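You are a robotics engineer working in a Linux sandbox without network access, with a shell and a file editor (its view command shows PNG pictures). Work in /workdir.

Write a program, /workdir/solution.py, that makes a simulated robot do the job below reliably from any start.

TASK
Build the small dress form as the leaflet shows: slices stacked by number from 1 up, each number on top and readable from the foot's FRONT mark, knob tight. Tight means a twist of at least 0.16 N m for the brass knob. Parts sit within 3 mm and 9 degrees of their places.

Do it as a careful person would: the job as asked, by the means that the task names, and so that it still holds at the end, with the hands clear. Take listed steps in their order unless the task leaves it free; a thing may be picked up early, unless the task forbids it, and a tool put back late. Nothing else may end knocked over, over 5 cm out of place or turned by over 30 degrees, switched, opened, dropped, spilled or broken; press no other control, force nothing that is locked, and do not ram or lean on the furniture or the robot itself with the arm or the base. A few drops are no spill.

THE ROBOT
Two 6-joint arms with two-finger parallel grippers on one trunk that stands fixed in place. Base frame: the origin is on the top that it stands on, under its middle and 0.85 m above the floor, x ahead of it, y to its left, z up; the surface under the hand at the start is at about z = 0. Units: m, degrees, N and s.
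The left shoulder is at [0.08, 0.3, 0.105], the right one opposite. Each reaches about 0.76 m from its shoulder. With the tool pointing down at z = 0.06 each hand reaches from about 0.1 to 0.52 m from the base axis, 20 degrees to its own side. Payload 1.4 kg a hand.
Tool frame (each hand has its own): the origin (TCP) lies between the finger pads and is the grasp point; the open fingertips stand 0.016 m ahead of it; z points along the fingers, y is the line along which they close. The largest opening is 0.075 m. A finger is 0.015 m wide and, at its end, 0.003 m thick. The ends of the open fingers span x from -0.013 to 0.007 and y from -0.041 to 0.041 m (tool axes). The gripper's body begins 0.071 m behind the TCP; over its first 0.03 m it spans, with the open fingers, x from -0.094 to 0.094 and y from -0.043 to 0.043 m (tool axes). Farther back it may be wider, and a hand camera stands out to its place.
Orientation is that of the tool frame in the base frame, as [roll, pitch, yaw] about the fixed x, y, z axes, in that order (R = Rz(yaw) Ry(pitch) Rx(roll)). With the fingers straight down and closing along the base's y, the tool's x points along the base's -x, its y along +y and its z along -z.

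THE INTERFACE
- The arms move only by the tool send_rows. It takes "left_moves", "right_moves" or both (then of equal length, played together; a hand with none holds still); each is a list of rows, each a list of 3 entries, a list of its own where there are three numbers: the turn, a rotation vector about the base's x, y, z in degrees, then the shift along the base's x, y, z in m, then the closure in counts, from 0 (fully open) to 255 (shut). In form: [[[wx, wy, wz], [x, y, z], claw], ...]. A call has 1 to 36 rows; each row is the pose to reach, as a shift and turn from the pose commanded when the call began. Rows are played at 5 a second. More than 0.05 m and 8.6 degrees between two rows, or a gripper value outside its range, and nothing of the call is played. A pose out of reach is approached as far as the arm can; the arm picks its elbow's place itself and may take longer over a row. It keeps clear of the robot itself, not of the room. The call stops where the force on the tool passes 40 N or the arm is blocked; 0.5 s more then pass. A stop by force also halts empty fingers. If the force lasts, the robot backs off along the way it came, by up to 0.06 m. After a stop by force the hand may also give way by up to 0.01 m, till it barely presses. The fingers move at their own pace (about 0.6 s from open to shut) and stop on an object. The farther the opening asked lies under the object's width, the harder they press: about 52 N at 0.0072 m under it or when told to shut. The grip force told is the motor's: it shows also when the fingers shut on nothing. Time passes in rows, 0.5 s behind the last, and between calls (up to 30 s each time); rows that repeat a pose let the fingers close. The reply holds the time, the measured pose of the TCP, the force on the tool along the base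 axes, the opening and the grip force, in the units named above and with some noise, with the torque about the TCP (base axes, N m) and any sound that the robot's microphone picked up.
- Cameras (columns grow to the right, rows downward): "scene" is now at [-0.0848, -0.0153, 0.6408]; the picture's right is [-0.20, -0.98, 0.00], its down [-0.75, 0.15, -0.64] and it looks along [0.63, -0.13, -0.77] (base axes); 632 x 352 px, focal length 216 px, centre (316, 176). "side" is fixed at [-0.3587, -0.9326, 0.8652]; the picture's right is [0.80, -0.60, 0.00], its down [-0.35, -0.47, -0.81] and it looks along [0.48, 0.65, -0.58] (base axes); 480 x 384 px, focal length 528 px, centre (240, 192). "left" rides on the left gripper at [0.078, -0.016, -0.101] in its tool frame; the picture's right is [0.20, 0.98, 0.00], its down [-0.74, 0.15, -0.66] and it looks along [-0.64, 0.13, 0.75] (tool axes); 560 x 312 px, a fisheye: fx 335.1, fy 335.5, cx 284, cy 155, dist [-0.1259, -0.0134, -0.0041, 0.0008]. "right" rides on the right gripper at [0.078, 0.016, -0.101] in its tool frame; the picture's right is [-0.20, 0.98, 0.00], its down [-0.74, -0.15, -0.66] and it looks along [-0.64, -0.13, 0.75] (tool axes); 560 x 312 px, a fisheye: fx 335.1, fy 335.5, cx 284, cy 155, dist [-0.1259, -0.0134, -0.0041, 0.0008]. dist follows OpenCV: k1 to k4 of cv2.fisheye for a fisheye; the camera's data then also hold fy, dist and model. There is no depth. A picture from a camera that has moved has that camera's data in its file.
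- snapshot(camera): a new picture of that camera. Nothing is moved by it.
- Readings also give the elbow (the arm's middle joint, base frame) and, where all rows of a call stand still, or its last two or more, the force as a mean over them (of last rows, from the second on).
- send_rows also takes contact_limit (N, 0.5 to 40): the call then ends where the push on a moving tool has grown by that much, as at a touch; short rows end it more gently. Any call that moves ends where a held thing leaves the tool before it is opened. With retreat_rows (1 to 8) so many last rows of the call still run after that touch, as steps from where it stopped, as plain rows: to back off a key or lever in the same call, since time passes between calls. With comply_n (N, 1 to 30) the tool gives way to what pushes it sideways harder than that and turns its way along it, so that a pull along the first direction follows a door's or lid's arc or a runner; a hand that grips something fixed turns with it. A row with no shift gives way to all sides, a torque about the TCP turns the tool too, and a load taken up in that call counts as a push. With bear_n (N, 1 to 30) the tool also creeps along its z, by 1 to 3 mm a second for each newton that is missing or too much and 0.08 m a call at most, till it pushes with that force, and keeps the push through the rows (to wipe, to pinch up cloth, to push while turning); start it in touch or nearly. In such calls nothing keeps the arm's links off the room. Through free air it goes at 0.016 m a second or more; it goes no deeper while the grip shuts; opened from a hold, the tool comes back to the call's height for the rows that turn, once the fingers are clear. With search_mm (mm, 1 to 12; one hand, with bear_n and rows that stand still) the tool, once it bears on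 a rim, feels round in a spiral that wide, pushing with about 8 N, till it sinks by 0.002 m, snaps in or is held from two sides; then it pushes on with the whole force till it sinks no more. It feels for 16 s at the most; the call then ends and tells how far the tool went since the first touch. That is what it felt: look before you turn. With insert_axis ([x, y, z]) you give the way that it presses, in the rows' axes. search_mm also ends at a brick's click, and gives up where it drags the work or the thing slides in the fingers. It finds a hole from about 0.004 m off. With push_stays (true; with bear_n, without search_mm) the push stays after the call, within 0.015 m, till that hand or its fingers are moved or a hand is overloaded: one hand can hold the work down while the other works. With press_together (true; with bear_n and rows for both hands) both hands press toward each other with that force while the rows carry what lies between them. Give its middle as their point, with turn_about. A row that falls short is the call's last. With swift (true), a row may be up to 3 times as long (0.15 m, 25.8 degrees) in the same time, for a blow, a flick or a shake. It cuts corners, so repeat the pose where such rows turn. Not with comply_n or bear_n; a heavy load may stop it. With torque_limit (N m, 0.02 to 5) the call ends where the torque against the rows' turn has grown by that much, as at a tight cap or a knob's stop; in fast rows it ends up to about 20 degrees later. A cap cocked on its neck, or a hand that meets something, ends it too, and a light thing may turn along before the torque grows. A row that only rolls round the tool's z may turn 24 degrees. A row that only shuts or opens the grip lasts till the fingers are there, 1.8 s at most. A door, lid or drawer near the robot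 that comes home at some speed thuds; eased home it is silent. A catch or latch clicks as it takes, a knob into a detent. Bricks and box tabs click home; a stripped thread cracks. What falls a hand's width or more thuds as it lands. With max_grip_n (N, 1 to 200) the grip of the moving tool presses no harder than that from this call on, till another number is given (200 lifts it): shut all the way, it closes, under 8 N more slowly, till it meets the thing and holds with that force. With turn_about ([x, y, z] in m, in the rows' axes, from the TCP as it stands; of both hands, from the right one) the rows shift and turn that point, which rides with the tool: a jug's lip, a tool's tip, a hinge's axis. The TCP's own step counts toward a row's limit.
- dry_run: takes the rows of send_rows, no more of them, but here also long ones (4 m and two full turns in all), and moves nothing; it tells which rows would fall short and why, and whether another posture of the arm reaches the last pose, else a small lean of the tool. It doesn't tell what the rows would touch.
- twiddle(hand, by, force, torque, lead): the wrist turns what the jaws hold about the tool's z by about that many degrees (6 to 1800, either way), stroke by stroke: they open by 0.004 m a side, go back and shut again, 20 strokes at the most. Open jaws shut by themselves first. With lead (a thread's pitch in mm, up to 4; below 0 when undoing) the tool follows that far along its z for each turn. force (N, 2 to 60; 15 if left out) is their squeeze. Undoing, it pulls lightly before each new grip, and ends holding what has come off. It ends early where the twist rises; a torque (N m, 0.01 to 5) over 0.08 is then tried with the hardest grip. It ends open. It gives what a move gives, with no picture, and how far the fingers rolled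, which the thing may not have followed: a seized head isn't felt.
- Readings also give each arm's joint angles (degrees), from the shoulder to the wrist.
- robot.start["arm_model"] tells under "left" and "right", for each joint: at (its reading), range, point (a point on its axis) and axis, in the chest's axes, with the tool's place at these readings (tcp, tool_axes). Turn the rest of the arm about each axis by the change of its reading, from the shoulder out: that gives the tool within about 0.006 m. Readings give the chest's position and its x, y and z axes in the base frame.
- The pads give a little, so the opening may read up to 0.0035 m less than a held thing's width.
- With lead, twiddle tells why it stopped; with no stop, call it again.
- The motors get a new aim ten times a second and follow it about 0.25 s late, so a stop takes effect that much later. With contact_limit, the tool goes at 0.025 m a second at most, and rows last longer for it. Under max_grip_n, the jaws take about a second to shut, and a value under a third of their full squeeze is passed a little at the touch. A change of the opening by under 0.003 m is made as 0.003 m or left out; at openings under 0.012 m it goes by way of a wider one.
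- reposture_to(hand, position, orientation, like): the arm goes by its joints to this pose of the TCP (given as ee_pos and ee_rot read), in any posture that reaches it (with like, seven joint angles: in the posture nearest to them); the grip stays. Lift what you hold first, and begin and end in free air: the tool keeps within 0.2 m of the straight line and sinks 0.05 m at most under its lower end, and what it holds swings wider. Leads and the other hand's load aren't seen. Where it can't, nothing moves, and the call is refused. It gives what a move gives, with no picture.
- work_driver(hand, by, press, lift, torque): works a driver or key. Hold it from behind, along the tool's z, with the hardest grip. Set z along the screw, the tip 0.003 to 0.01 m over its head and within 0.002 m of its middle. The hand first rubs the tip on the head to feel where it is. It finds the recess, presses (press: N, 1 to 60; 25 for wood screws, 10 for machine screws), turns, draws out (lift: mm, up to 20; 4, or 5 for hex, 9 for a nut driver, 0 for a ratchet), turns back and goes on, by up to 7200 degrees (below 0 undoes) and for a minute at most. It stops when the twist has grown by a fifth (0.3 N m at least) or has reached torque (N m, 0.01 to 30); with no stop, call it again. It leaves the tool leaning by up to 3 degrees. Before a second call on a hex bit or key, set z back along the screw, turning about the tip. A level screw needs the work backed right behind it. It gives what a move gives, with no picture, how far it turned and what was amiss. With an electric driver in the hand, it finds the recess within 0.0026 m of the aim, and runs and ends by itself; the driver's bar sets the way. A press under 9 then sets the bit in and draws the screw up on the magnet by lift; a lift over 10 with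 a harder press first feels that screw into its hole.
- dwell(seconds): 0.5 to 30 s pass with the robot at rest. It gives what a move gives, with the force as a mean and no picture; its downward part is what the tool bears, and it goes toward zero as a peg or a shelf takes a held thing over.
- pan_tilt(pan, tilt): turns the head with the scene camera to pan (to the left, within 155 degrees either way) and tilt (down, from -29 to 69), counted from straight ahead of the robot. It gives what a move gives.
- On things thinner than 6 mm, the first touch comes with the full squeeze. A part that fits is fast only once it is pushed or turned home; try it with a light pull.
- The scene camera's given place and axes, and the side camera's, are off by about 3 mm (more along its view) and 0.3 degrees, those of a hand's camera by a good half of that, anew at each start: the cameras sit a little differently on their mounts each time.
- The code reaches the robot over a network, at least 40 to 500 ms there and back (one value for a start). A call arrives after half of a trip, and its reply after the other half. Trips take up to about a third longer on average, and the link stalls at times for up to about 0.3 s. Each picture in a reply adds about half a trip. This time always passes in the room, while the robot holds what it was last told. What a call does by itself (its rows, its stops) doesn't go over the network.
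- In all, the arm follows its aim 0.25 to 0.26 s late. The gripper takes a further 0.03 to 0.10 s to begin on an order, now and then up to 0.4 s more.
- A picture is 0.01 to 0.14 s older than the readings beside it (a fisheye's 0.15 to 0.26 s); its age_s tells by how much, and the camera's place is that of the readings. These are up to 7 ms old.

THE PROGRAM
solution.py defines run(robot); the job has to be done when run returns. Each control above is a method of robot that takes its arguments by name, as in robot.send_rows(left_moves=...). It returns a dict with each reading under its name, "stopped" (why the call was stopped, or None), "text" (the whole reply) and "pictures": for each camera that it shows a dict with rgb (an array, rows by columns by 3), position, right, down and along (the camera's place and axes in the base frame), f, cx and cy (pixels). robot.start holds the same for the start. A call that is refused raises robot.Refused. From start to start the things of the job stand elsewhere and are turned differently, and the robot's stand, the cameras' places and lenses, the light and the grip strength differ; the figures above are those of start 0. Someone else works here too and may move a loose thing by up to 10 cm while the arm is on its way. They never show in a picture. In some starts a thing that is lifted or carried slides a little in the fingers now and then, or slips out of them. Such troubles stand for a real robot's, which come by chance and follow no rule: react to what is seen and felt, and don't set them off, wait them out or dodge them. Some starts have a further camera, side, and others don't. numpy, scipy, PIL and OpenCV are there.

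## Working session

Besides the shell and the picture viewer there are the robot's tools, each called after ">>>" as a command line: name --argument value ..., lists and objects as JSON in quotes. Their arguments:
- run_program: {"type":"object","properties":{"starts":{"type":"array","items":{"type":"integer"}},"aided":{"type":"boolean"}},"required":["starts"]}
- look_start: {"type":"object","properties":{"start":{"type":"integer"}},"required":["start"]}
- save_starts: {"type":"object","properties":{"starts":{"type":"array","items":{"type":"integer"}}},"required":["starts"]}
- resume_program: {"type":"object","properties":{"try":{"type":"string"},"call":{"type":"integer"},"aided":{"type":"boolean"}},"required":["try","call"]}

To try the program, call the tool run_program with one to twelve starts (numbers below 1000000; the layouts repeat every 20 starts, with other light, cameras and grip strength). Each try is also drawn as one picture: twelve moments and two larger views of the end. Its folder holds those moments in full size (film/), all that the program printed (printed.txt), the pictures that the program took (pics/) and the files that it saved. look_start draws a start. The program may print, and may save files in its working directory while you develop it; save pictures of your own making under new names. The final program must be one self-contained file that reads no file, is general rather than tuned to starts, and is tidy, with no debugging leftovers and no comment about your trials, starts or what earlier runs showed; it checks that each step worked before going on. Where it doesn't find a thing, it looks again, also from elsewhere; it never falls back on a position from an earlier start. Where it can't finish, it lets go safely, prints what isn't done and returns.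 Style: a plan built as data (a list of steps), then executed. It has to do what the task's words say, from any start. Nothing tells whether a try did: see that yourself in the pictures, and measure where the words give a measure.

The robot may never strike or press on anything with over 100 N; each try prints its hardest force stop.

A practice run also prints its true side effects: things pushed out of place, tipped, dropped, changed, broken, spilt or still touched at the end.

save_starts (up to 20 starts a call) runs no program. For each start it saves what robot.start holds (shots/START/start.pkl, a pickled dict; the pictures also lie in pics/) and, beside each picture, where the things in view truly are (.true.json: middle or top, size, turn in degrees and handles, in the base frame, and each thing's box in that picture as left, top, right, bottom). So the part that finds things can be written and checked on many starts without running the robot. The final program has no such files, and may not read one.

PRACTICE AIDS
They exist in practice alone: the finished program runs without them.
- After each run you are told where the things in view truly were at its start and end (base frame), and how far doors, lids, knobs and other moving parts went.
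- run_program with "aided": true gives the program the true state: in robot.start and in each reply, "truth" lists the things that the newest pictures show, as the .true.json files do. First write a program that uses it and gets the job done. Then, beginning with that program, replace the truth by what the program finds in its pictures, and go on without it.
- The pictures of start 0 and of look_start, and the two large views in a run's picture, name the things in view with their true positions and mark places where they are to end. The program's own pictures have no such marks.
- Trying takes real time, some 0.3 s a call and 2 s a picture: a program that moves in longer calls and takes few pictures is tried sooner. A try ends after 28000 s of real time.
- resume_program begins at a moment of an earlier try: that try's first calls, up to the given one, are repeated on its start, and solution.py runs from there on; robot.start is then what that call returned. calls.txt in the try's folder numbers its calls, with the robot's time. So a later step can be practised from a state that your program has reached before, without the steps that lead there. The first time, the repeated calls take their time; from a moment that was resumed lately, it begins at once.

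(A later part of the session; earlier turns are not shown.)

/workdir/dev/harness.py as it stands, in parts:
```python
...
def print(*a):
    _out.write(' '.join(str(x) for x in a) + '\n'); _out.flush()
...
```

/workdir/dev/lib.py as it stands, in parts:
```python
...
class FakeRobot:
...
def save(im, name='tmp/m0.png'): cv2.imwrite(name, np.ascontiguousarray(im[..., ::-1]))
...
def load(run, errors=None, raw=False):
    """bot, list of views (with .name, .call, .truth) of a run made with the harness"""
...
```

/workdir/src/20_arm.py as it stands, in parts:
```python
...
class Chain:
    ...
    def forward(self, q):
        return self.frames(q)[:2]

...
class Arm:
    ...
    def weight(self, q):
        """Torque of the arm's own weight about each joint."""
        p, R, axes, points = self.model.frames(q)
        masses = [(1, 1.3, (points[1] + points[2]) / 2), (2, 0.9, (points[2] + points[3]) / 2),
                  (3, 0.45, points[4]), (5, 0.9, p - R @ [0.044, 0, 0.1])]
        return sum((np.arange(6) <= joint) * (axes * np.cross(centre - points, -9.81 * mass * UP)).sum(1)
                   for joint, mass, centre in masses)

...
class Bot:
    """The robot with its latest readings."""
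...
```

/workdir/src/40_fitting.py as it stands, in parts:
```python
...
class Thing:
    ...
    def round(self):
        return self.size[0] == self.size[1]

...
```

```bash
cd /workdir; s(){ echo "=== $1"; sed -n $2p runs/024_start$1/out.txt | cut -c1-200; }; s 107 1,53; s 109 20,30; s 109 397,420; s 116 18,50
```

```text
=== 107
STEP 0 ('survey', 'right') 0.0
#59 found {'slice 11': 0.95, 'slice 5': 0.93, 'slice 2': 0.93, 'hem': 0.92, 'slice 9': 0.9, 'neck': 0.85, 'cap': 0.84, 'knob': 0.83, 'foot': 0.77, 'column': 0.69, 'spine': 0.9}
#59 survey right [-0.01  0.12 -0.85  5.16 -1.05  0.63 -2.08  0.72 -1.13 -0.1  -0.04 -0.03 20.26 -3.14 -9.27  0.1  -1.09] shift [-0.    0.    1.32] foot [272.58 -24.25  34.68] -87.96606287589253 0.7692
== checkpoint 59
STEP 1 ('survey', 'left') 115.6
#117 found {'slice 4': 0.98, 'slice 8': 0.98, 'slice 13': 0.97, 'slice 12': 0.97, 'slice 1': 0.96, 'slice 10': 0.96, 'slice 6': 0.87, 'slice 7': 0.87, 'slice 3': 0.84, 'foot': 0.78, 'knob': 0.52}
#117 survey left [-0.01 -0.1  -0.63  1.7  -0.57  2.53 -0.2   0.93  0.11 -0.01 -0.21 -0.06  6.66  1.55 -5.85  0.1  -1.09] shift [ 0.15 -1.98  1.84] foot [272.43 -22.26  34.16] -88.57806834527075 0.7654
== checkpoint 117
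STEP 2 ('plant',) 246.0
#121 relook foot 1.00 [272.67 -23.53  35.15] -88.3 by [ 0.08  0.72 -0.85]
#123 sight 0.95 [ 6.44 -2.37  0.  ]
#125 grip spine 0.0115 [-137.15   -1.96  -65.01]
#133 watch ['0.91 0.83', '0.93 0.86'] end [ 0.25 -1.12  2.31] turn [ 0.73  0.23 -0.  ]
#136    dip [-2.56 -4.04  1.76]
#137    slid [ 1.01 -0.69  0.7 ]
#138 insert [0 0 0] [-0.04  1.02 -7.27]
#139    depth 26.6
== checkpoint 142
STEP 3 ('find_all',) 347.5
== checkpoint 142
STEP 4 ('stack', 'column') 347.5
#142 carry knob right merit 8.0 heading 63 lean 0 roll 0 to yaw 0
#145 relook knob 0.85 [ 401.68 -377.43   33.14] -11.8 by [-0.01  0.14  0.86]
#148 at knob [-0.09  0.29  2.13]
#149 grip knob 0.0285 [0.65 0.05 2.31]
   !! stop 150 stopped in row 7 (right hand): the held thing left the tool; the commanded pose is now the measured one
   !! note 150 stopped in row 7 (right hand) : the held thing left the tool; the commanded pose is now the measured one
TROUBLE #150 the right arm was stopped
== checkpoint 151
STEP 4 ('stack', 'column') 373.8
#166 found {'neck': 0.87, 'cap': 0.87, 'hem': 0.83, 'knob': 0.76}
#166 carry knob right merit 8.0 heading 76 lean 0 roll -0 to yaw 0
#169 relook knob 0.77 [ 408.05 -376.05   32.56] 1.1 by [0.38 0.4  0.34]
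#172 at knob [1.43 0.19 2.63]
#173 grip knob 0.0288 [0.96 1.07 2.75]
#176 gauge knob 0.88 [-0.21 -0.33  1.25] [ 0.28 -1.52  0.01]
#178    lower -4.0 behind 5.5 [-0.84  0.05]
#180 put knob [-0.83  0.09  1.52]
#184 relook knob 0.83 [147.87  27.53  24.39] -0.0 by [-1.29 -2.56  0.89]
#184 carry column right merit -10.1 heading -87 lean 37 roll -1 to yaw -87
#188 relook column 0.89 [ 447.91 -449.24   33.24] 108.7 by [ 2.36 -0.5  -1.68]
#191 at column [ 5.43 -2.31  5.86]
TROUBLE #191 the fingers did not get around the column
== checkpoint 192
STEP 4 ('stack', 'column') 479.6
#197 relook knob 0.85 [148.67  28.68  23.89] -0.0 by [ 0.8   1.15 -0.5 ]
#197 carry column right merit -9.5 heading -84 lean 37 roll -1 to yaw -87
#200 relook column 0.96 [ 447.15 -449.47   33.85] 110.8 by [-0.77 -0.23  0.61]
#203 at column [ 4.89 -1.86  6.16]
TROUBLE #203 the fingers did not get around the column
== checkpoint 204
GAVE UP
=== 109
STEP 3 ('find_all',) 309.8
== checkpoint 146
STEP 4 ('stack', 'column') 309.8
#146 carry knob right merit 8.0 heading -22 lean -0 roll 0 to yaw 0
#149 relook knob 0.80 [ 382.96 -337.88   29.62] -22.2 by [ 0.39 -0.43 -0.47]
#152 at knob [2.08 1.9  2.99]
TROUBLE #152 the fingers did not get around the knob
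== checkpoint 153
STEP 4 ('stack', 'column') 331.7
#155 carry knob right merit 8.0 heading -22 lean -0 roll 0 to yaw 0
#158 relook knob 0.82 [ 384.76 -337.36   29.77] -22.2 by [1.79 0.52 0.15]
=== 109
#828 check slice 9 0.79 [-0.42  0.59  0.23]
== checkpoint 828
STEP 15 ('stack', 'slice 10') 2100.8
#833 relook knob 0.78 [148.78  33.99  25.05] -0.0 by [0.4  2.85 1.18]
#833 carry slice 10 left merit 8.0 heading -90 lean 0 roll -0 to yaw -90
#836 relook slice 10 0.98 [385.9  187.36  19.63] -89.9 by [-0.19  0.2  -0.65]
#839 at slice 10 [ 1.7  -1.42  3.58]
TROUBLE #839 the fingers did not get around the slice 10
== checkpoint 840
STEP 15 ('stack', 'slice 10') 2138.6
#845 relook knob 0.78 [149.15  34.51  24.05] -0.0 by [ 0.37  0.52 -1.  ]
#845 carry slice 10 left merit 8.0 heading -90 lean -0 roll -0 to yaw -90
#848 relook slice 10 0.97 [386.67 186.51  19.58] -90.1 by [ 0.77 -0.85 -0.04]
#851 at slice 10 [ 1.57 -2.12  3.39]
TROUBLE #851 the fingers did not get around the slice 10
== checkpoint 852
STEP 15 ('stack', 'slice 10') 2166.2
#857 relook knob 0.82 [148.76  34.4   24.68] -0.0 by [-0.39 -0.1   0.63]
#857 carry slice 10 left merit 8.0 heading -90 lean 0 roll -0 to yaw -90
#860 relook slice 10 0.95 [386.6  186.16  19.44] -89.9 by [-0.07 -0.35 -0.14]
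#863 at slice 10 [ 1.91 -1.43  3.64]
TROUBLE #863 the fingers did not get around the slice 10
== checkpoint 864
GAVE UP
=== 116
#143    depth 26.4
== checkpoint 146
STEP 3 ('find_all',) 360.2
== checkpoint 146
STEP 4 ('stack', 'column') 360.2
#146 carry knob right merit 8.0 heading 72 lean 0 roll 0 to yaw 0
#149 relook knob 0.87 [ 371.22 -374.67   31.31] 12.1 by [-1.15  0.4   0.55]
#152 at knob [ 0.41 -0.5  -0.08]
#153 grip knob 0.0289 [-0.31  0.64 -0.19]
#156 gauge knob 0.88 [-1.8  -0.16  1.56] [-0.32 -0.78 -0.01]
#158    lower -4.0 behind 3.8 [-0.36 -1.04]
#160 put knob [-0.35 -1.04 -0.2 ]
#164 relook knob 0.83 [148.13  26.13  24.78] -0.0 by [-1.52 -2.83  1.28]
#164 carry column right merit -6.7 heading -107 lean 42 roll -0 to yaw -179
#168 relook column 0.90 [ 344.93 -452.83   36.1 ] 12.1 by [ 0.01 -0.41 -1.89]
#171 at column [ 0.4  -3.9   5.09]
TROUBLE #171 the fingers did not get around the column
== checkpoint 172
STEP 4 ('stack', 'column') 438.5
#177 relook knob 0.83 [148.97  27.9   23.88] -0.0 by [ 0.84  1.77 -0.89]
#177 carry column right merit -8.5 heading -108 lean 42 roll -0 to yaw -179
#181 relook column 0.93 [ 345.76 -452.81   37.23] 12.2 by [0.83 0.02 1.13]
#184 at column [ 1.24 -3.08  4.63]
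TROUBLE #184 the fingers did not get around the column
== checkpoint 185
STEP 4 ('stack', 'column') 480.9
#190 relook knob 0.89 [148.4   27.16  25.19] -0.0 by [-0.57 -0.73  1.31]
#190 carry column right merit -7.5 heading -108 lean 42 roll -0 to yaw -179
#194 relook column 0.93 [ 344.9  -452.11   36.9 ] 11.3 by [-0.86  0.69 -0.34]
#197 at column [ 0.54 -3.2   5.3 ]
TROUBLE #197 the fingers did not get around the column
== checkpoint 198
GAVE UP
```

```bash
cd /workdir; cat > dev/s1.py <<'E'
from lib import *
for run in sorted(glob.glob('runs/024_*')):
    L=pickle.load(open(run+'/log.pkl','rb')); b=Bot(FakeRobot(L[0][1]))
    for n in ('right','left'):
        a=getattr(b,n); S=[e for e in L if e[0]=='settle' and e[2]==n]
        if not S: continue
        E=np.array([e[3]['joints']-e[3]['aim'] for e in S]); P=np.array([a.true.forward(e[3]['joints'])[0]-a.true.forward(e[3]['aim'])[0] for e in S])*1e3
        print(run[5:],n,len(S),'mean',E.mean(0),'sd',E.std(0),'| p',P.mean(0),P.std(0))
E
python dev/s1.py; cat > dev/s2.py <<'E'
from lib import *
run='runs/'+sys.argv[1]
L=pickle.load(open(run+'/log.pkl','rb')); b=Bot(FakeRobot(L[0][1]))
for e in L:
    if e[0]=='settle' and e[3]['load']==0:
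        a=getattr(b,e[2]); d=e[3]
        print(e[1],e[2][0],'q',d['aim'].round(0),'err',d['joints']-d['aim'],'p',(a.true.forward(d['joints'])[0]-a.true.forward(d['aim'])[0])*1e3,'w',a.weight(d['aim'])[1:4])
E
python dev/s2.py 024_start109
```

```text
024_start102 right 105 mean [-0.05 -0.01  0.05 -0.15  0.03  0.  ] sd [0.14 0.22 0.27 0.28 0.19 0.12] | p [0.53 0.   0.  ] [0.58 0.72 1.08]
024_start102 left 22 mean [-0.05 -0.18 -0.1   0.07  0.02 -0.  ] sd [0.14 0.16 0.13 0.09 0.16 0.12] | p [ 0.46 -0.01  1.24] [0.54 0.67 0.6 ]
024_start103 right 69 mean [ 0.02 -0.09 -0.36  0.28  0.14  0.1 ] sd [0.18 0.26 0.29 0.28 0.19 0.18] | p [0.54 0.15 1.94] [0.59 0.77 1.16]
024_start103 left 25 mean [-0.05 -0.16 -0.16  0.22 -0.04  0.02] sd [0.11 0.19 0.15 0.13 0.05 0.1 ] | p [ 0.26 -0.1   1.49] [0.4  0.54 0.87]
024_start104 right 21 mean [ 0.07 -0.21  0.03  0.1   0.08  0.1 ] sd [0.12 0.21 0.15 0.33 0.14 0.08] | p [-0.51  0.03  0.76] [0.78 0.83 1.55]
024_start104 left 5 mean [-0.64 -0.18  0.03 -0.49 -0.45 -1.07] sd [0.48 0.14 0.17 0.34 0.37 0.84] | p [ 3.14 -0.77  0.91] [2.12 0.96 0.3 ]
024_start107 right 8 mean [-0.01 -0.3  -0.17 -0.08  0.09  0.01] sd [0.15 0.18 0.24 0.35 0.11 0.1 ] | p [ 1.61 -0.56  2.89] [2.36 0.96 2.36]
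024_start109 right 58 mean [ 0.12 -0.14  0.05 -0.02  0.17  0.12] sd [0.14 0.19 0.24 0.24 0.24 0.12] | p [-0.18  0.03  0.28] [0.92 0.71 1.32]
024_start109 left 19 mean [ 0.   -0.15 -0.26  0.1  -0.08 -0.03] sd [0.11 0.18 0.13 0.1  0.08 0.11] | p [ 0.68 -0.88  1.79] [0.65 0.65 0.98]
024_start116 right 9 mean [-0.11 -0.14 -0.2   0.04  0.25  0.1 ] sd [0.11 0.2  0.24 0.34 0.43 0.15] | p [ 0.63 -0.88  2.25] [0.73 1.89 2.39]
024_start118 right 81 mean [ 0.12  0.1  -0.65  0.65  0.09  0.19] sd [0.23 0.37 0.46 0.39 0.16 0.19] | p [-0.09  0.74  1.84] [0.83 1.17 1.47]
024_start118 left 22 mean [-0.04 -0.16 -0.05  0.1   0.   -0.01] sd [0.15 0.18 0.11 0.17 0.07 0.12] | p [0.13 0.08 1.  ] [0.71 0.71 0.91]
024_start13 right 28 mean [ 0.06 -0.02 -0.07 -0.19  0.02  0.1 ] sd [0.12 0.16 0.18 0.23 0.16 0.15] | p [0.47 0.83 0.76] [0.59 0.45 1.05]
024_start13 left 2 mean [-0.06 -0.29  0.21 -0.12  0.09  0.13] sd [0.02 0.16 0.   0.03 0.14 0.15] | p [0.17 0.36 0.48] [0.59 0.22 0.87]
123 r q [-28. -17. 141.  -1.  67. -17.] err [ 0.06  0.14 -0.17 -0.03 -0.15  0.12] p [0.91 0.45 0.53] w [3.33 5.55 1.37]
152 r q [-7. 24. 97. 59. 93. 13.] err [ 0.22 -0.36 -0.28  0.03 -0.31  0.04] p [2.1  1.9  2.93] w [7.48 4.38 0.14]
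161 r q [-7. 25. 97. 60. 93. 13.] err [ 0.15 -0.38 -0.2  -0.05  0.04  0.1 ] p [1.88 0.59 2.68] w [7.53 4.39 0.14]
180 r q [ 26.  19. 103.  59.  92. -67.] err [ 0.04 -0.37 -0.1  -0.27 -0.13 -0.01] p [1.63 1.47 2.18] w [6.81 4.38 0.15]
196 r q [ 68. -12. 149. -12.  72. -14.] err [ 0.04  0.06 -0.21  0.22  0.27 -0.15] p [0.84 0.32 0.32] w [3.5  5.07 1.35]
242 r q [-18.   4. 124.  53.  93.  68.] err [ 0.08 -0.07 -0.26  0.18 -0.11  0.06] p [1.07 0.36 1.38] w [4.74 4.2  0.15]
258 r q [ 67.  -9. 151. -17.  73. -14.] err [-0.02 -0.06 -0.1   0.13  0.15 -0.11] p [0.67 0.13 0.55] w [3.66 4.84 1.35]
296 l q [ 12.   1. 127.  53.  89. -77.] err [ 0.05 -0.11 -0.17  0.1  -0.05  0.12] p [ 0.57 -0.53  1.04] w [4.34 4.19 0.14]
312 r q [ 67.  -9. 151. -17.  72. -15.] err [-0.05 -0.04 -0.15  0.18  0.07  0.05] p [0.56 0.22 0.65] w [3.64 4.83 1.35]
354 r q [-19. -20. 144.  45. 120.  64.] err [ 0.08  0.01 -0.2   0.18 -0.31  0.14] p [0.95 0.92 0.58] w [2.05 4.64 0.46]
372 l q [ 67.  14. 108.  58.  89.  22.] err [-0.16 -0.25 -0.17 -0.01 -0.21  0.03] p [ 0.62 -1.15  1.81] w [6.24 4.38 0.16]
388 l q [ 70.   4. 118.  52.  75. -64.] err [ 0.02 -0.06 -0.38  0.34 -0.03  0.  ] p [ 0.06 -0.82  1.91] w [5.1  4.56 0.34]
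404 r q [ 67. -10. 152. -16.  72. -15.] err [ 0.05  0.07 -0.08  0.54  0.08  0.04] p [-0.56 -1.11 -1.5 ] w [3.53 4.86 1.35]
441 l q [ -7.  17. 108.  56.  90. -96.] err [-0.14 -0.47 -0.16  0.08  0.01  0.02] p [0.95 0.99 3.23] w [6.53 4.27 0.14]
457 r q [ 67.  -9. 152. -16.  72. -15.] err [0.03 0.01 0.01 0.05 0.12 0.11] p [ 0.01 -0.21 -0.3 ] w [3.61 4.83 1.35]
502 l q [ 44.  -5. 133.  53.  89. -46.] err [-0.09  0.03 -0.2   0.08 -0.03 -0.02] p [ 0.72 -0.38  0.65] w [3.54 4.21 0.15]
518 r q [ 67. -10. 152. -16.  72. -14.] err [ 0.43 -0.08  0.21  0.15  0.68  0.11] p [-1.21 -1.09 -1.62] w [3.54 4.86 1.35]
570 r q [ 11. -19. 143.  57.  92. -83.] err [ 0.09 -0.31  0.08 -0.12  0.33  0.19] p [ 0.51 -0.58  0.71] w [1.91 4.3  0.14]
585 r q [ 67. -10. 152. -17.  72. -14.] err [ 0.17 -0.08  0.09 -0.08  0.25  0.11] p [-0.46 -0.01 -0.02] w [3.59 4.84 1.35]
622 l q [ 22. -17. 142.  56.  89. -67.] err [ 0.25  0.13 -0.38  0.16  0.09  0.19] p [ 1.1  -0.99  1.27] w [2.09 4.29 0.14]
638 r q [ 67. -10. 151. -16.  72. -14.] err [ 0.2  -0.08  0.19 -0.06  0.22 -0.12] p [-0.78 -0.53 -0.7 ] w [3.6  4.86 1.35]
674 l q [-10.   1. 127.  54.  90. -99.] err [ 0.18  0.21 -0.33  0.13  0.07  0.2 ] p [ 1.22 -0.39  0.52] w [4.33 4.18 0.13]
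690 r q [ 68. -10. 152. -16.  73. -14.] err [-0.02  0.   -0.04  0.27  0.07 -0.02] p [ 0.1  -0.58 -0.54] w [3.52 4.87 1.36]
725 l q [ 33.   9. 118.  54.  89. -57.] err [ 0.04 -0.15 -0.18  0.1  -0.04 -0.06] p [ 0.59 -0.76  1.31] w [5.45 4.22 0.15]
741 r q [ 67. -10. 152. -16.  72. -14.] err [0.4  0.01 0.1  0.21 0.55 0.15] p [-1.32 -0.8  -1.6 ] w [3.54 4.85 1.35]
784 r q [ 38. -10. 137.  54.  92. -57.] err [-0.04 -0.12  0.22 -0.27 -0.01 -0.04] p [ 0.07 -0.07 -0.58] w [2.94 4.24 0.15]
799 r q [ 69. -10. 152. -17.  74. -13.] err [ 0.34 -0.01 -0.01  0.02  0.36  0.2 ] p [-1.09  0.35 -0.07] w [3.54 4.85 1.36]
839 l q [ 25.  24. 100.  58.  89. -65.] err [ 0.05 -0.4  -0.35  0.13 -0.11 -0.23] p [ 1.69 -1.41  3.57] w [7.37 4.34 0.14]
851 l q [ 25.  24.  99.  58.  89. -65.] err [ 0.15 -0.33 -0.41  0.12 -0.11 -0.  ] p [ 1.56 -2.11  3.38] w [7.4  4.34 0.14]
863 l q [ 25.  24.  99.  58.  89. -65.] err [-0.02 -0.36 -0.43  0.13 -0.21 -0.03] p [ 1.91 -1.43  3.63] w [7.4  4.34 0.14]
```

```bash
cd /workdir; python dev/s2.py 024_start104 | tail -4; python dev/s2.py 024_start107 | tail -3;  python dev/s2.py 024_start116 | tail -4; ls runs/024_start104/pics | grep scene; ls runs/024_start107/pics | grep scene; ls runs/024_start116/pics | grep scene; ls runs/024_start104 runs/024_start104/film
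```

```text
442 r q [-23. -23. 146.  44. 119.  65.] err [-0.26  0.05 -0.16  0.23 -0.02 -0.04] p [-0.67 -0.62  0.44] w [1.79 4.73 0.51]
459 l q [ 73.   1. 122.  43.  96.  27.] err [-1.11 -0.09 -0.01 -0.74 -0.89 -1.88] p [ 4.89 -1.24  0.87] w [4.9  4.78 0.56]
468 l q [ 73.   1. 122.  43.  96.  27.] err [-0.92 -0.02 -0.08 -0.78 -0.7  -1.76] p [ 4.6  -1.88  0.87] w [4.9  4.78 0.56]
477 l q [ 73.   1. 122.  43.  96.  27.] err [-1.04 -0.1   0.   -0.77 -0.65 -1.63] p [ 5.07 -1.35  0.89] w [4.92 4.78 0.56]
172 r q [ -5.  19. 104.  54.  91. -82.] err [ 0.13 -0.38 -0.11 -0.06  0.14 -0.04] p [1.44 0.23 2.81] w [6.86 4.47 0.26]
191 r q [-12.  21. 103.  41. 126.  68.] err [-0.1  -0.44 -0.5  -0.69  0.16  0.08] p [ 5.32 -2.31  6.33] w [7.39 4.76 0.56]
203 r q [-13.  20. 103.  41. 125.  65.] err [-0.   -0.45 -0.56 -0.42  0.27  0.14] p [ 4.8  -1.83  6.58] w [7.4  4.78 0.57]
152 r q [ -5.  15. 110.  55.  90. -80.] err [ 0.09 -0.03  0.11 -0.26  0.33  0.12] p [ 0.41 -0.49 -0.05] w [6.23 4.35 0.19]
171 r q [-13.  15. 112.  57. 132.  94.] err [-0.24 -0.3  -0.58  0.55  0.91  0.12] p [ 0.33 -3.89  5.14] w [6.1  4.19 0.08]
184 r q [-13.  15. 111.  57. 132.  94.] err [-0.15 -0.33 -0.5   0.32  0.7   0.2 ] p [ 1.18 -3.07  4.69] w [6.12 4.2  0.08]
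197 r q [-13.  15. 111.  58. 132.  96.] err [-0.13 -0.51 -0.39  0.39  0.85  0.18] p [ 0.47 -3.18  5.35] w [6.14 4.17 0.06]
000_scene.json
000_scene.png
347_scene.json
347_scene.png
513_scene.json
513_scene.png
522_scene.json
522_scene.png
531_scene.json
531_scene.png
000_scene.json
000_scene.png
184_scene.json
184_scene.png
229_scene.json
229_scene.png
242_scene.json
242_scene.png
000_scene.json
000_scene.png
205_scene.json
205_scene.png
219_scene.json
219_scene.png
233_scene.json
233_scene.png
runs/024_start104:
calls.txt
film
film.png
log.pkl
out.txt
pics
printed.txt
solution.py
state0059.pkl
state0117.pkl
state0142.pkl
state0209.pkl
state0272.pkl
state0302.pkl
state0432.pkl
state0460.pkl
state0469.pkl
state0478.pkl

runs/024_start104/film:
00_0s.png
01_41s.png
02_81s.png
03_137s.png
04_196s.png
05_302s.png
06_468s.png
07_648s.png
08_830s.png
09_972s.png
10_1087s.png
11_1140s.png
```

```bash
cd /workdir; cat > tmp/x.py <<'E'
from PIL import Image
fs=['runs/024_start104/pics/513_scene.png','runs/024_start107/pics/229_scene.png','runs/024_start116/pics/205_scene.png','runs/024_start104/pics/347_scene.png']
W=Image.new('RGB',(1896,1056))
for i,f in enumerate(fs): W.paste(Image.open(f).resize((948,528),Image.LANCZOS),(948*(i%2),528*(i//2)))
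W.save('tmp/m0.png')
E
python tmp/x.py
```

```text
(no output)
```

View /workdir/tmp/m0.png

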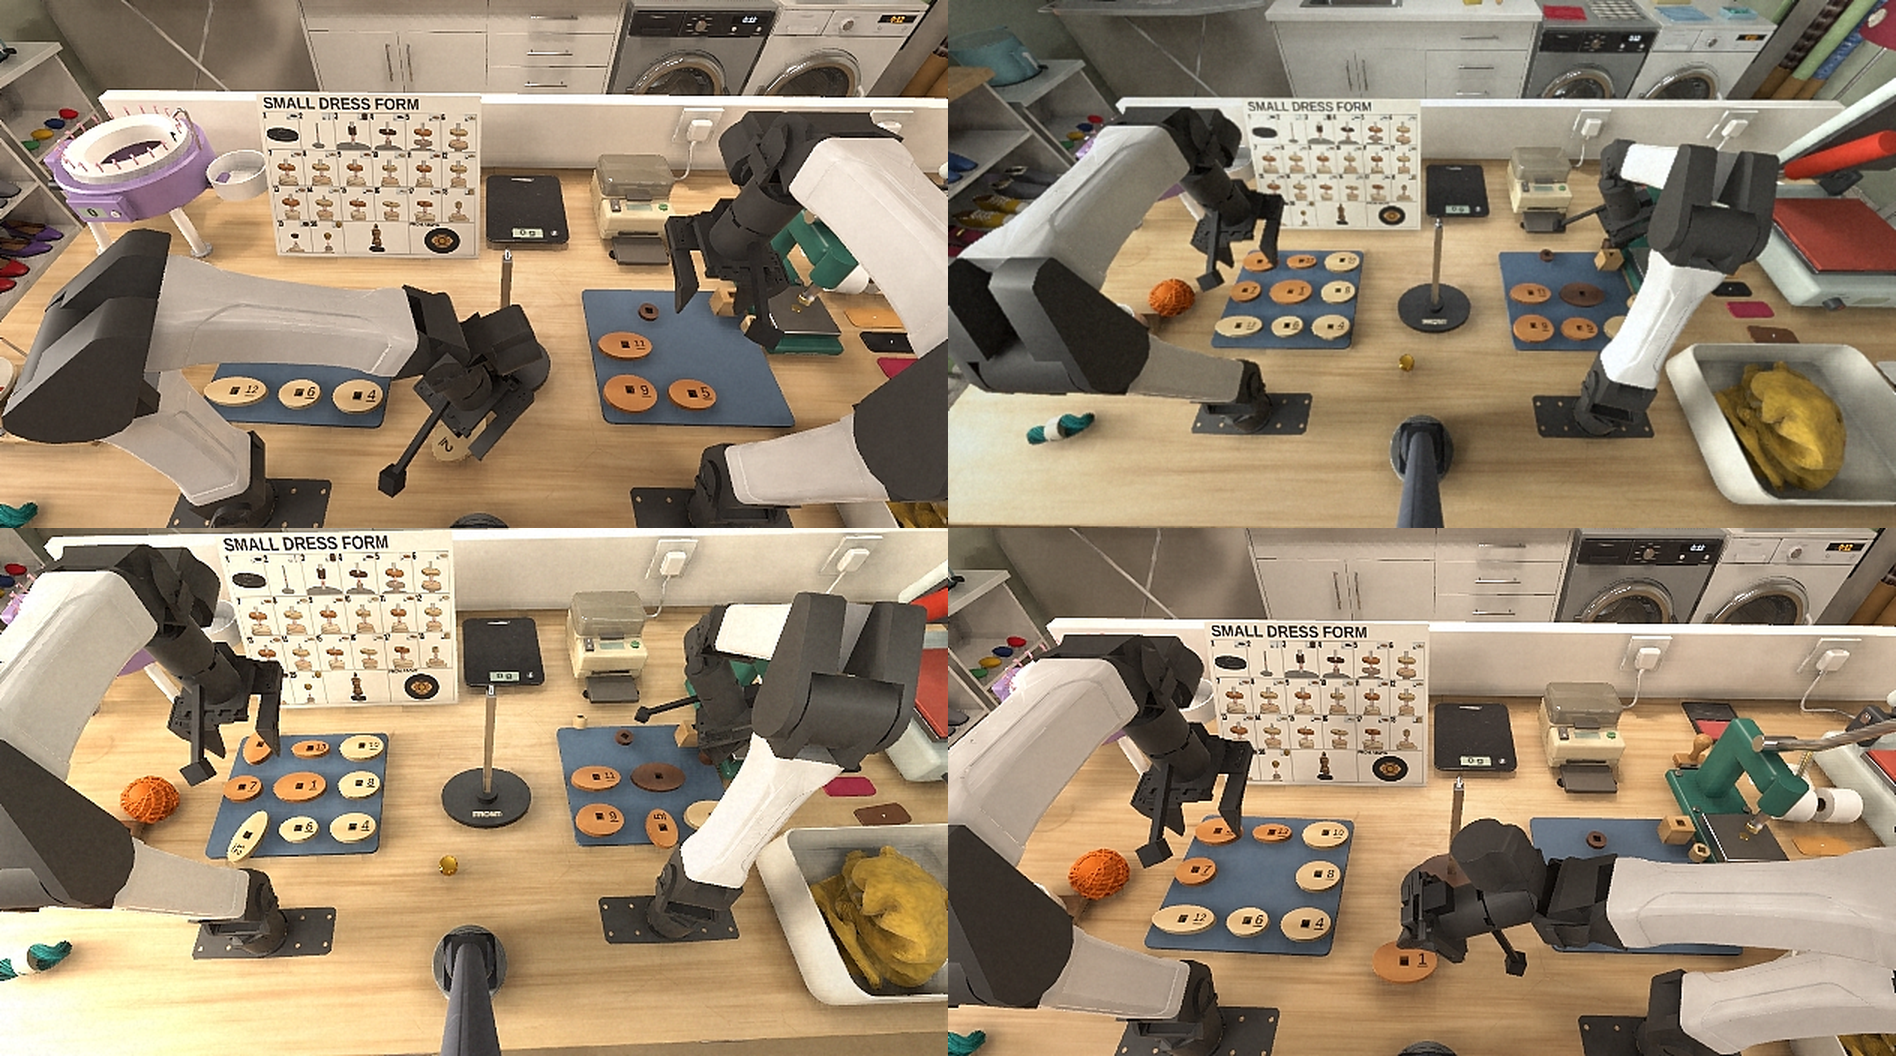

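```bash
cd /workdir; cat > dev/c1.py <<'E'
import pickle,sys
L=pickle.load(open('runs/%s/log.pkl'%sys.argv[1],'rb')); K=set(L[0][1]); n=sys.argv[4]
for e in L:
    if e[0]=='call' and int(sys.argv[2])<=e[1]<=int(sys.argv[3]):
        r=e[3]; print(e[1],e[2],r.get('time'),*[r.get(n+k) for k in ('_ee_pos','_ee_rot','_force','_moment','_gripper_width','_grasp_force')],{k:str(v)[:300] for k,v in r.items() if k not in K and k not in('truth','taken')})
E
python dev/c1.py 024_start104 455 460 left; python dev/c1.py 024_start107 189 191 right; python dev/c1.py 024_start116 169 171 right;  python dev/c1.py 024_start103 638 642 left; python dev/c1.py 024_start104 299 302 right; python dev/c1.py 024_start107 148 151 right
```

```text
455 send_rows 1077.9 [0.1368, 0.0337, 0.113] [-177.0, 2.5, 134.6] [-0.2, 1.3, -1.1] [-0.03, 0.03, -0.05] 0.0745 0.1 {"left joints allow a turn about the tool's z of": '[150.0, -90.0]'}
456 snapshot None None None None None None None {}
457 send_rows 1079.2 [0.1368, 0.0336, 0.113] [-177.0, 2.5, 134.6] [0.0, 1.4, -0.9] [-0.02, 0.04, -0.07] 0.0745 0.0 {'left_mean force': '[0.03, 1.11, -0.24]', 'right_mean force': '[-2.02, -0.2, -2.01]', "left joints allow a turn about the tool's z of": '[150.0, -90.0]'}
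458 send_rows 1081.0 [0.1487, 0.0215, 0.096] [-177.5, 16.6, 134.8] [1.3, -3.4, 1.1] [0.02, 0.04, -0.03] 0.0745 0.1 {"left joints allow a turn about the tool's z of": '[150.0, -90.0]'}
459 send_rows 1087.2 [0.1475, 0.0217, 0.0477] [-177.4, 16.8, 134.8] [-0.2, 0.7, -0.7] [0.02, 0.0, -0.01] 0.0745 0.1 {"left joints allow a turn about the tool's z of": '[80.0, -90.0]'}
460 snapshot None None None None None None None {}
189 send_rows 463.4 [0.4199, -0.3962, 0.1594] [177.5, 23.6, 112.5] [-0.3, 0.4, -0.4] [0.08, 0.09, 0.03] 0.057 0.1 {'left_mean force': '[-0.02, -0.03, 0.15]', 'right_mean force': '[-1.26, 0.06, -0.1]', "right joints allow a turn about the tool's z of": '[60.0, -180.0]'}
190 send_rows 465.5 [0.438, -0.4481, 0.0953] [176.0, 39.2, 92.6] [0.2, 0.3, 0.9] [0.06, 0.05, 0.02] 0.057 0.0 {"right joints allow a turn about the tool's z of": '[40.0, -190.0]'}
191 send_rows 471.9 [0.4431, -0.4508, 0.0505] [173.8, 39.9, 91.0] [1.3, 0.2, 1.3] [-0.01, 0.07, -0.01] 0.057 0.2 {"right joints allow a turn about the tool's z of": '[40.0, -190.0]'}
169 send_rows 421.4 [0.3517, -0.4006, 0.1285] [179.1, 20.8, 84.8] [-0.1, 0.4, 1.1] [0.04, -0.03, 0.04] 0.0496 0.1 {'left_mean force': '[0.41, -0.08, -0.03]', 'right_mean force': '[0.53, -0.24, 1.08]', "right joints allow a turn about the tool's z of": '[30.0, -210.0]'}
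170 send_rows 423.7 [0.3452, -0.4476, 0.0909] [-179.9, 42.4, 73.9] [-0.3, -0.1, 0.8] [0.09, 0.06, 0.01] 0.0496 0.1 {"right joints allow a turn about the tool's z of": '[20.0, -220.0]'}
171 send_rows 430.2 [0.3455, -0.4514, 0.0444] [179.5, 43.5, 73.2] [0.2, -0.1, 1.4] [0.0, 0.01, -0.03] 0.05 0.0 {"right joints allow a turn about the tool's z of": '[20.0, -220.0]'}
638 send_rows 1763.6 [0.3054, 0.386, 0.0924] [-177.8, -11.0, 89.9] [0.9, -1.3, -0.2] [-0.07, 0.03, 0.04] 0.0667 0.2 {'left_mean force': '[1.8, -0.4, 0.45]', 'right_mean force': '[-1.02, 0.18, -1.21]', "left joints allow a turn about the tool's z of": '[20.0, -220.0]'}
639 send_rows 1765.6 [0.3063, 0.3839, 0.0734] [-179.8, 4.2, 90.4] [0.3, -0.8, -0.3] [0.05, 0.09, 0.04] 0.0667 0.0 {"left joints allow a turn about the tool's z of": '[10.0, -230.0]'}
640 send_rows 1772.0 [0.3066, 0.3838, 0.024] [-179.9, 4.0, 90.2] [0.2, 0.4, -0.2] [0.0, 0.01, 0.0] 0.0667 0.2 {"left joints allow a turn about the tool's z of": '[10.0, -230.0]'}
641 send_rows 1774.0 [0.3065, 0.3841, 0.0241] [-179.9, 4.1, 90.2] [0.1, -0.1, 0.6] [-0.01, -0.01, 0.04] 0.0 30.0 {'left_mean force': '[0.02, -0.06, -0.38]', 'right_mean force': '[-0.87, -0.03, -1.07]', "left joints allow a turn about the tool's z of": '[10.0, -230.0]'}
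642 snapshot None None None None None None None {}
299 send_rows 704.5 [0.1437, 0.0311, 0.0451] [177.2, 58.5, -93.0] [-0.1, -0.3, -1.5] [-0.05, -0.03, -0.03] 0.0745 0.1 {"right joints allow a turn about the tool's z of": '[130.0, -70.0]'}
300 send_rows 706.3 [0.1437, 0.0312, 0.0453] [177.2, 58.6, -93.0] [0.1, 0.1, -1.0] [0.0, -0.03, -0.05] 0.0568 55.8 {'left_mean force': '[1.81, 0.09, 0.72]', 'right_mean force': '[-0.01, -0.22, 0.03]', "right joints allow a turn about the tool's z of": '[130.0, -70.0]'}
301 send_rows 708.0 [0.1462, 0.0339, 0.1015] [178.0, 60.1, -92.2] [-0.4, 0.7, -1.4] [0.06, -0.01, -0.09] 0.0 38.4 {"right joints allow a turn about the tool's z of": '[130.0, -110.0]', 'stopped in row 6 (right hand)': 'the held thing left the tool; the commanded pose is now the measured one'}
302 snapshot None None None None None None None {}
148 send_rows 364.5 [0.4006, -0.3793, 0.0392] [-175.5, 0.3, -116.2] [-1.4, 0.9, -0.1] [0.03, -0.03, -0.04] 0.047 0.1 {"right joints allow a turn about the tool's z of": '[200.0, -40.0]'}
149 send_rows 366.4 [0.401, -0.3791, 0.0394] [-175.4, 0.3, -116.2] [-1.8, -0.3, -0.3] [-0.01, -0.01, 0.0] 0.0285 59.2 {'left_mean force': '[0.38, 0.21, 0.27]', 'right_mean force': '[-2.14, 0.08, -0.19]', "right joints allow a turn about the tool's z of": '[200.0, -40.0]'}
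150 send_rows 368.4 [0.4051, -0.3792, 0.0872] [-175.0, 0.4, -116.1] [1.3, -0.1, -1.0] [0.03, -0.02, 0.01] 0.0 40.5 {"right joints allow a turn about the tool's z of": '[200.0, -40.0]', 'stopped in row 7 (right hand)': 'the held thing left the tool; the commanded pose is now the measured one'}
151 snapshot None None None None None None None {}
```

```bash
cd /workdir; python dev/c1.py 024_start104 296 306 left | cut -c1-200;  python dev/s2.py 024_start104 | grep " l "; python - <<'E'
import pickle,numpy as np
L=pickle.load(open('/workdir/runs/024_start104/log.pkl','rb'))
last=None
for e in L:
    if e[0]=='call' and 285<e[1]<460 and 'left_ee_pos' in e[3]:
        r=e[3]; 
        if r['left_joint angles']!=last: print(e[1],r['left_ee_pos'],r['left_joint angles'],r['left_force'],r['left_moment'],r.get('left_mean force'),[k for k in r if 'allow' not in k and k not in L[0][1] and 'mean' not in k])
        last=r['left_joint angles']
E
```

```text
296 snapshot None None None None None None None {}
297 send_rows 693.9 [0.2725, 0.3025, 0.1717] [-179.9, 11.2, 179.6] [0.0, 0.9, 1.1] [-0.03, -0.01, -0.04] 0.0745 0.1 {'left_mean force': '[1.6, -0.27, 1.06]', 'right_mean force': '[-0.43, -2.11, -0.88]
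298 send_rows 698.3 [0.2723, 0.3025, 0.1716] [-179.9, 11.2, 179.6] [2.3, 0.0, 1.6] [-0.02, -0.02, -0.03] 0.0745 0.0 {"right joints allow a turn about the tool's z of": '[130.0, -110.0]'}
299 send_rows 704.5 [0.272, 0.3028, 0.1712] [-179.9, 11.1, 179.6] [2.4, -0.2, 1.8] [-0.04, -0.03, -0.04] 0.0745 0.0 {"right joints allow a turn about the tool's z of": '[130.0, -70.0]'}
300 send_rows 706.3 [0.2719, 0.3028, 0.1712] [-179.9, 11.1, 179.6] [2.7, 1.2, 1.1] [0.0, -0.02, -0.02] 0.0745 0.1 {'left_mean force': '[1.81, 0.09, 0.72]', 'right_mean force': '[-0.01, -0.22, 0.03]', 
301 send_rows 708.0 [0.2718, 0.3028, 0.1711] [-179.9, 11.1, 179.6] [0.8, -0.5, 0.3] [0.01, -0.01, -0.02] 0.0745 0.1 {"right joints allow a turn about the tool's z of": '[130.0, -110.0]', 'stopped in r
302 snapshot None None None None None None None {}
303 send_rows 709.5 [0.272, 0.3024, 0.171] [-179.8, 11.1, 179.5] [-0.3, -0.4, 0.8] [-0.01, 0.0, -0.04] 0.0745 0.0 {'left_mean force': '[0.04, 0.08, -0.09]', 'right_mean force': '[-0.31, 0.21, -0.2]', 
304 send_rows 715.3 [0.272, 0.3025, 0.171] [-179.8, 11.1, 179.6] [0.9, -0.4, 0.4] [-0.01, 0.01, 0.0] 0.0745 0.2 {"right joints allow a turn about the tool's z of": '[130.0, -110.0]'}
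305 send_rows 720.1 [0.272, 0.3025, 0.171] [-179.8, 11.1, 179.6] [0.9, 0.0, 0.6] [0.03, 0.03, -0.01] 0.0745 0.0 {"right joints allow a turn about the tool's z of": '[120.0, -130.0]'}
306 send_rows 721.7 [0.272, 0.3025, 0.171] [-179.8, 11.1, 179.6] [0.1, 0.1, -0.1] [-0.01, -0.03, -0.01] 0.0745 0.1 {'left_mean force': '[0.03, -0.04, 0.27]', 'right_mean force': '[-2.48, 0.39, -2.47]'
283 l q [ 14.  -3. 131.  51.  89. -78.] err [-0.05 -0.26 -0.12  0.03 -0.05 -0.14] p [ 1.   -0.18  1.42] w [3.81 4.25 0.19]
459 l q [ 73.   1. 122.  43.  96.  27.] err [-1.11 -0.09 -0.01 -0.74 -0.89 -1.88] p [ 4.89 -1.24  0.87] w [4.9  4.78 0.56]
468 l q [ 73.   1. 122.  43.  96.  27.] err [-0.92 -0.02 -0.08 -0.78 -0.7  -1.76] p [ 4.6  -1.88  0.87] w [4.9  4.78 0.56]
477 l q [ 73.   1. 122.  43.  96.  27.] err [-1.04 -0.1   0.   -0.77 -0.65 -1.63] p [ 5.07 -1.35  0.89] w [4.92 4.78 0.56]
286 [0.1452, 0.0225, 0.0967] [74.5, 10.8, 0.0, 98.7, 67.7, 88.8, -15.0] [-0.6, 2.9, -0.6] [0.0, 0.07, 0.03] None []
288 [0.1445, 0.0237, 0.0499] [74.3, 12.6, 0.0, 107.3, 57.3, 88.4, -15.1] [0.0, -0.6, 0.3] [0.0, 0.03, 0.02] None []
289 [0.1447, 0.0224, 0.0451] [74.4, 12.9, 0.0, 108.1, 56.0, 88.4, -15.1] [0.8, -0.8, 0.3] [0.01, -0.02, -0.01] None []
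290 [0.1451, 0.0233, 0.0459] [74.2, 12.9, 0.0, 108.0, 56.3, 88.3, -15.2] [-0.5, 0.7, -1.1] [-0.02, -0.04, 0.05] None []
292 [0.1458, 0.0242, 0.0936] [74.1, 11.0, 0.0, 99.2, 67.4, 88.4, -15.3] [-0.6, -0.7, -1.8] [-0.06, -0.03, 0.02] None []
293 [0.2735, 0.3025, 0.1721] [-0.7, -12.5, 0.0, 104.0, 77.2, 89.7, -1.1] [1.8, -1.0, 1.3] [-0.04, -0.03, -0.03] None []
294 [0.2733, 0.3025, 0.1719] [-0.7, -12.5, 0.0, 104.1, 77.2, 89.7, -1.1] [1.5, 1.1, 1.6] [0.0, -0.04, -0.06] [2.56, -0.21, 1.99] []
295 [0.2726, 0.3025, 0.1718] [-0.7, -12.6, 0.0, 104.2, 77.2, 89.7, -1.1] [2.3, -0.2, 0.7] [-0.02, 0.0, -0.02] None []
299 [0.272, 0.3028, 0.1712] [-0.7, -12.7, 0.0, 104.3, 77.2, 89.7, -1.1] [2.4, -0.2, 1.8] [-0.04, -0.03, -0.04] None []
303 [0.272, 0.3024, 0.171] [-0.7, -12.6, 0.0, 104.3, 77.2, 89.6, -1.1] [-0.3, -0.4, 0.8] [-0.01, 0.0, -0.04] [0.04, 0.08, -0.09] []
309 [0.272, 0.3025, 0.171] [-0.7, -12.7, 0.0, 104.3, 77.2, 89.6, -1.1] [1.0, 0.3, 0.0] [0.02, 0.03, -0.02] None []
377 [0.3067, 0.1629, 0.1127] [49.6, 9.4, 0.0, 104.3, 75.5, 111.2, -72.6] [-2.0, 1.7, -0.3] [-0.04, 0.04, 0.03] None []
379 [0.379, 0.1919, 0.1329] [31.1, 17.1, 0.0, 85.7, 76.6, 102.3, -58.4] [-2.5, 0.8, -0.7] [0.03, -0.05, -0.02] None []
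381 [0.303, 0.1284, 0.1682] [33.9, 10.3, 0.0, 82.7, 80.9, 85.0, -10.2] [-0.5, 0.6, -2.4] [0.01, -0.06, -0.01] None []
383 [0.284, 0.1042, 0.1023] [35.0, 20.6, 0.0, 87.5, 78.0, 77.7, -4.7] [0.3, 0.3, 1.6] [0.11, 0.0, -0.03] None []
385 [0.4186, 0.0244, 0.147] [29.3, 22.4, 0.0, 77.1, 60.8, 82.6, 85.4] [-1.4, 0.8, 0.7] [-0.03, 0.03, -0.05] None []
387 [0.3916, 0.0721, 0.1657] [20.7, 8.4, 0.0, 95.2, 56.7, 70.5, 99.3] [1.0, -0.5, 0.4] [0.03, -0.03, 0.01] None []
389 [0.3916, 0.0722, 0.1657] [20.6, 8.4, 0.0, 95.2, 56.7, 70.5, 99.3] [2.2, -0.2, -0.1] [0.05, 0.02, -0.03] [1.68, -0.89, 0.46] []
390 [0.2454, 0.1115, 0.1321] [47.8, 1.8, 0.0, 100.5, 71.3, 90.8, -11.0] [2.0, -2.8, 1.1] [-0.09, -0.01, 0.02] None []
391 [0.2315, 0.1003, 0.1614] [70.4, -3.5, 0.0, 105.0, 83.4, 108.9, -100.9] [1.0, -2.6, 0.3] [-0.07, 0.01, 0.01] None []
393 [0.1987, 0.1358, 0.0933] [66.0, 3.9, 0.0, 112.2, 77.4, 98.2, -56.2] [-1.1, 1.1, 0.4] [0.03, 0.02, -0.04] None []
395 [0.2523, 0.1995, 0.0854] [31.1, 10.3, 0.0, 106.2, 76.4, 95.0, 2.1] [-2.6, 0.8, -0.8] [0.06, -0.01, -0.02] None []
397 [0.1149, 0.1664, 0.1433] [53.4, -19.3, 0.0, 117.2, 82.7, 83.0, 20.7] [0.6, -2.1, 1.1] [-0.03, -0.05, -0.06] None []
399 [0.1259, 0.0369, 0.1539] [59.2, 1.9, 0.0, 99.6, 75.0, 71.5, 37.3] [-1.1, 2.6, -1.6] [0.04, -0.02, -0.02] None []
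401 [0.2297, 0.0482, 0.1431] [37.2, -12.4, 0.0, 119.9, 53.8, 70.1, 94.7] [2.0, -0.8, 0.6] [0.03, -0.01, -0.03] None []
403 [0.2769, 0.3006, 0.1712] [-0.6, -12.1, 0.0, 103.9, 76.5, 89.0, -1.5] [-2.7, -0.6, -2.3] [-0.07, -0.07, 0.05] None []
405 [0.2775, 0.3005, 0.1719] [-0.6, -12.1, 0.0, 103.8, 76.5, 89.0, -1.5] [-2.2, 0.6, -2.4] [0.0, -0.06, 0.03] None []
407 [0.2776, 0.3005, 0.172] [-0.6, -12.1, 0.0, 103.7, 76.5, 89.1, -1.5] [-2.7, -0.6, -2.0] [-0.05, -0.07, 0.03] [-1.98, -0.09, -1.97] []
408 [0.2779, 0.3006, 0.1724] [-0.6, -12.1, 0.0, 103.6, 76.5, 89.1, -1.5] [-1.3, 0.1, -1.2] [-0.03, -0.03, 0.06] None []
409 [0.2782, 0.3006, 0.1727] [-0.6, -12.0, 0.0, 103.5, 76.6, 89.1, -1.5] [-1.4, 0.5, -2.0] [-0.04, -0.06, 0.01] None []
412 [0.2785, 0.3007, 0.1731] [-0.6, -12.0, 0.0, 103.4, 76.6, 89.1, -1.5] [-1.2, -1.1, -1.2] [-0.04, -0.04, 0.03] None []
414 [0.2786, 0.3006, 0.1731] [-0.6, -12.0, 0.0, 103.3, 76.6, 89.1, -1.5] [-0.4, 0.2, -1.9] [-0.04, -0.02, -0.01] None []
416 [0.2036, 0.0262, 0.3184] [73.0, -18.2, 0.0, 88.7, 57.9, 115.2, 19.7] [-0.3, 0.4, 0.1] [0.1, -0.05, 0.01] None []
419 [0.2037, 0.0261, 0.3181] [73.0, -18.2, 0.0, 88.7, 57.8, 115.2, 19.7] [-0.3, 0.8, 0.4] [0.09, -0.07, 0.04] None []
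421 [0.2039, 0.0261, 0.318] [72.9, -18.2, 0.0, 88.8, 57.8, 115.2, 19.7] [-0.6, 1.2, 0.4] [0.08, -0.04, 0.0] None []
423 [0.2042, 0.0261, 0.3178] [72.9, -18.1, 0.0, 88.8, 57.8, 115.2, 19.7] [-0.2, 0.6, -0.1] [0.08, -0.06, -0.02] None []
424 [0.2042, 0.026, 0.3177] [72.9, -18.1, 0.0, 88.8, 57.8, 115.2, 19.8] [0.0, -0.2, 0.3] [0.07, 0.0, 0.0] None []
425 [0.2043, 0.026, 0.3176] [72.9, -18.1, 0.0, 88.8, 57.8, 115.1, 19.8] [-0.6, 0.9, 0.2] [0.08, -0.01, 0.01] None []
427 [0.2044, 0.0259, 0.3175] [72.8, -18.1, 0.0, 88.8, 57.7, 115.1, 19.8] [-0.5, -0.2, 0.1] [0.09, -0.04, 0.01] None []
433 [0.2782, 0.3004, 0.1698] [-0.5, -11.7, 0.0, 103.9, 76.3, 89.0, -1.8] [-1.3, -0.7, 0.6] [0.02, -0.05, 0.07] None []
434 [0.2782, 0.3004, 0.1697] [-0.5, -11.7, 0.0, 103.9, 76.3, 89.1, -1.8] [0.0, -0.4, 0.1] [0.04, -0.02, 0.04] [-0.51, -0.32, 0.17] []
435 [0.2779, 0.3004, 0.1694] [-0.5, -11.7, 0.0, 104.0, 76.4, 89.0, -1.8] [-0.9, 0.4, 0.8] [0.03, -0.01, 0.05] None []
437 [0.2779, 0.3004, 0.1693] [-0.5, -11.6, 0.0, 104.0, 76.4, 89.0, -1.8] [-0.9, -0.6, 0.3] [0.0, -0.03, -0.02] [-0.41, -0.46, -0.19] []
438 [0.2775, 0.3004, 0.1689] [-0.5, -11.6, 0.0, 104.1, 76.4, 89.0, -1.9] [-0.8, -0.3, -0.3] [-0.01, -0.03, 0.0] None []
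443 [0.2772, 0.3004, 0.1685] [-0.5, -11.6, 0.0, 104.1, 76.5, 89.0, -1.9] [-0.8, 0.6, 0.4] [0.03, -0.07, 0.03] [-0.45, -0.43, 0.23] []
444 [0.2772, 0.3004, 0.1685] [-0.5, -11.5, 0.0, 104.1, 76.5, 89.0, -1.9] [-0.2, -0.9, -0.2] [0.06, -0.05, 0.06] None []
446 [0.2769, 0.3006, 0.1678] [-0.5, -11.5, 0.0, 104.2, 76.5, 89.0, -1.9] [-0.6, 0.3, 0.1] [0.03, -0.01, 0.01] None []
448 [0.2768, 0.3005, 0.1677] [-0.6, -11.5, 0.0, 104.2, 76.5, 89.0, -1.9] [-0.4, -0.3, 0.4] [0.01, -0.02, 0.0] None []
452 [0.2766, 0.3005, 0.1675] [-0.6, -11.5, 0.0, 104.2, 76.5, 88.9, -1.9] [-0.3, -0.5, -0.1] [0.03, -0.03, 0.02] None []
453 [0.2765, 0.3005, 0.1674] [-0.6, -11.4, 0.0, 104.2, 76.6, 88.9, -1.9] [-0.7, -0.2, -0.4] [0.01, -0.07, 0.04] None []
455 [0.1368, 0.0337, 0.113] [69.2, 6.5, 0.0, 100.1, 69.9, 88.2, 23.8] [-0.2, 1.3, -1.1] [-0.03, 0.03, -0.05] None []
458 [0.1487, 0.0215, 0.096] [71.5, -1.4, 0.0, 112.0, 53.4, 95.1, 25.3] [1.3, -3.4, 1.1] [0.02, 0.04, -0.03] None []
459 [0.1475, 0.0217, 0.0477] [71.7, 0.6, 0.0, 121.3, 41.9, 95.0, 25.5] [-0.2, 0.7, -0.7] [0.02, 0.0, -0.01] None []
```

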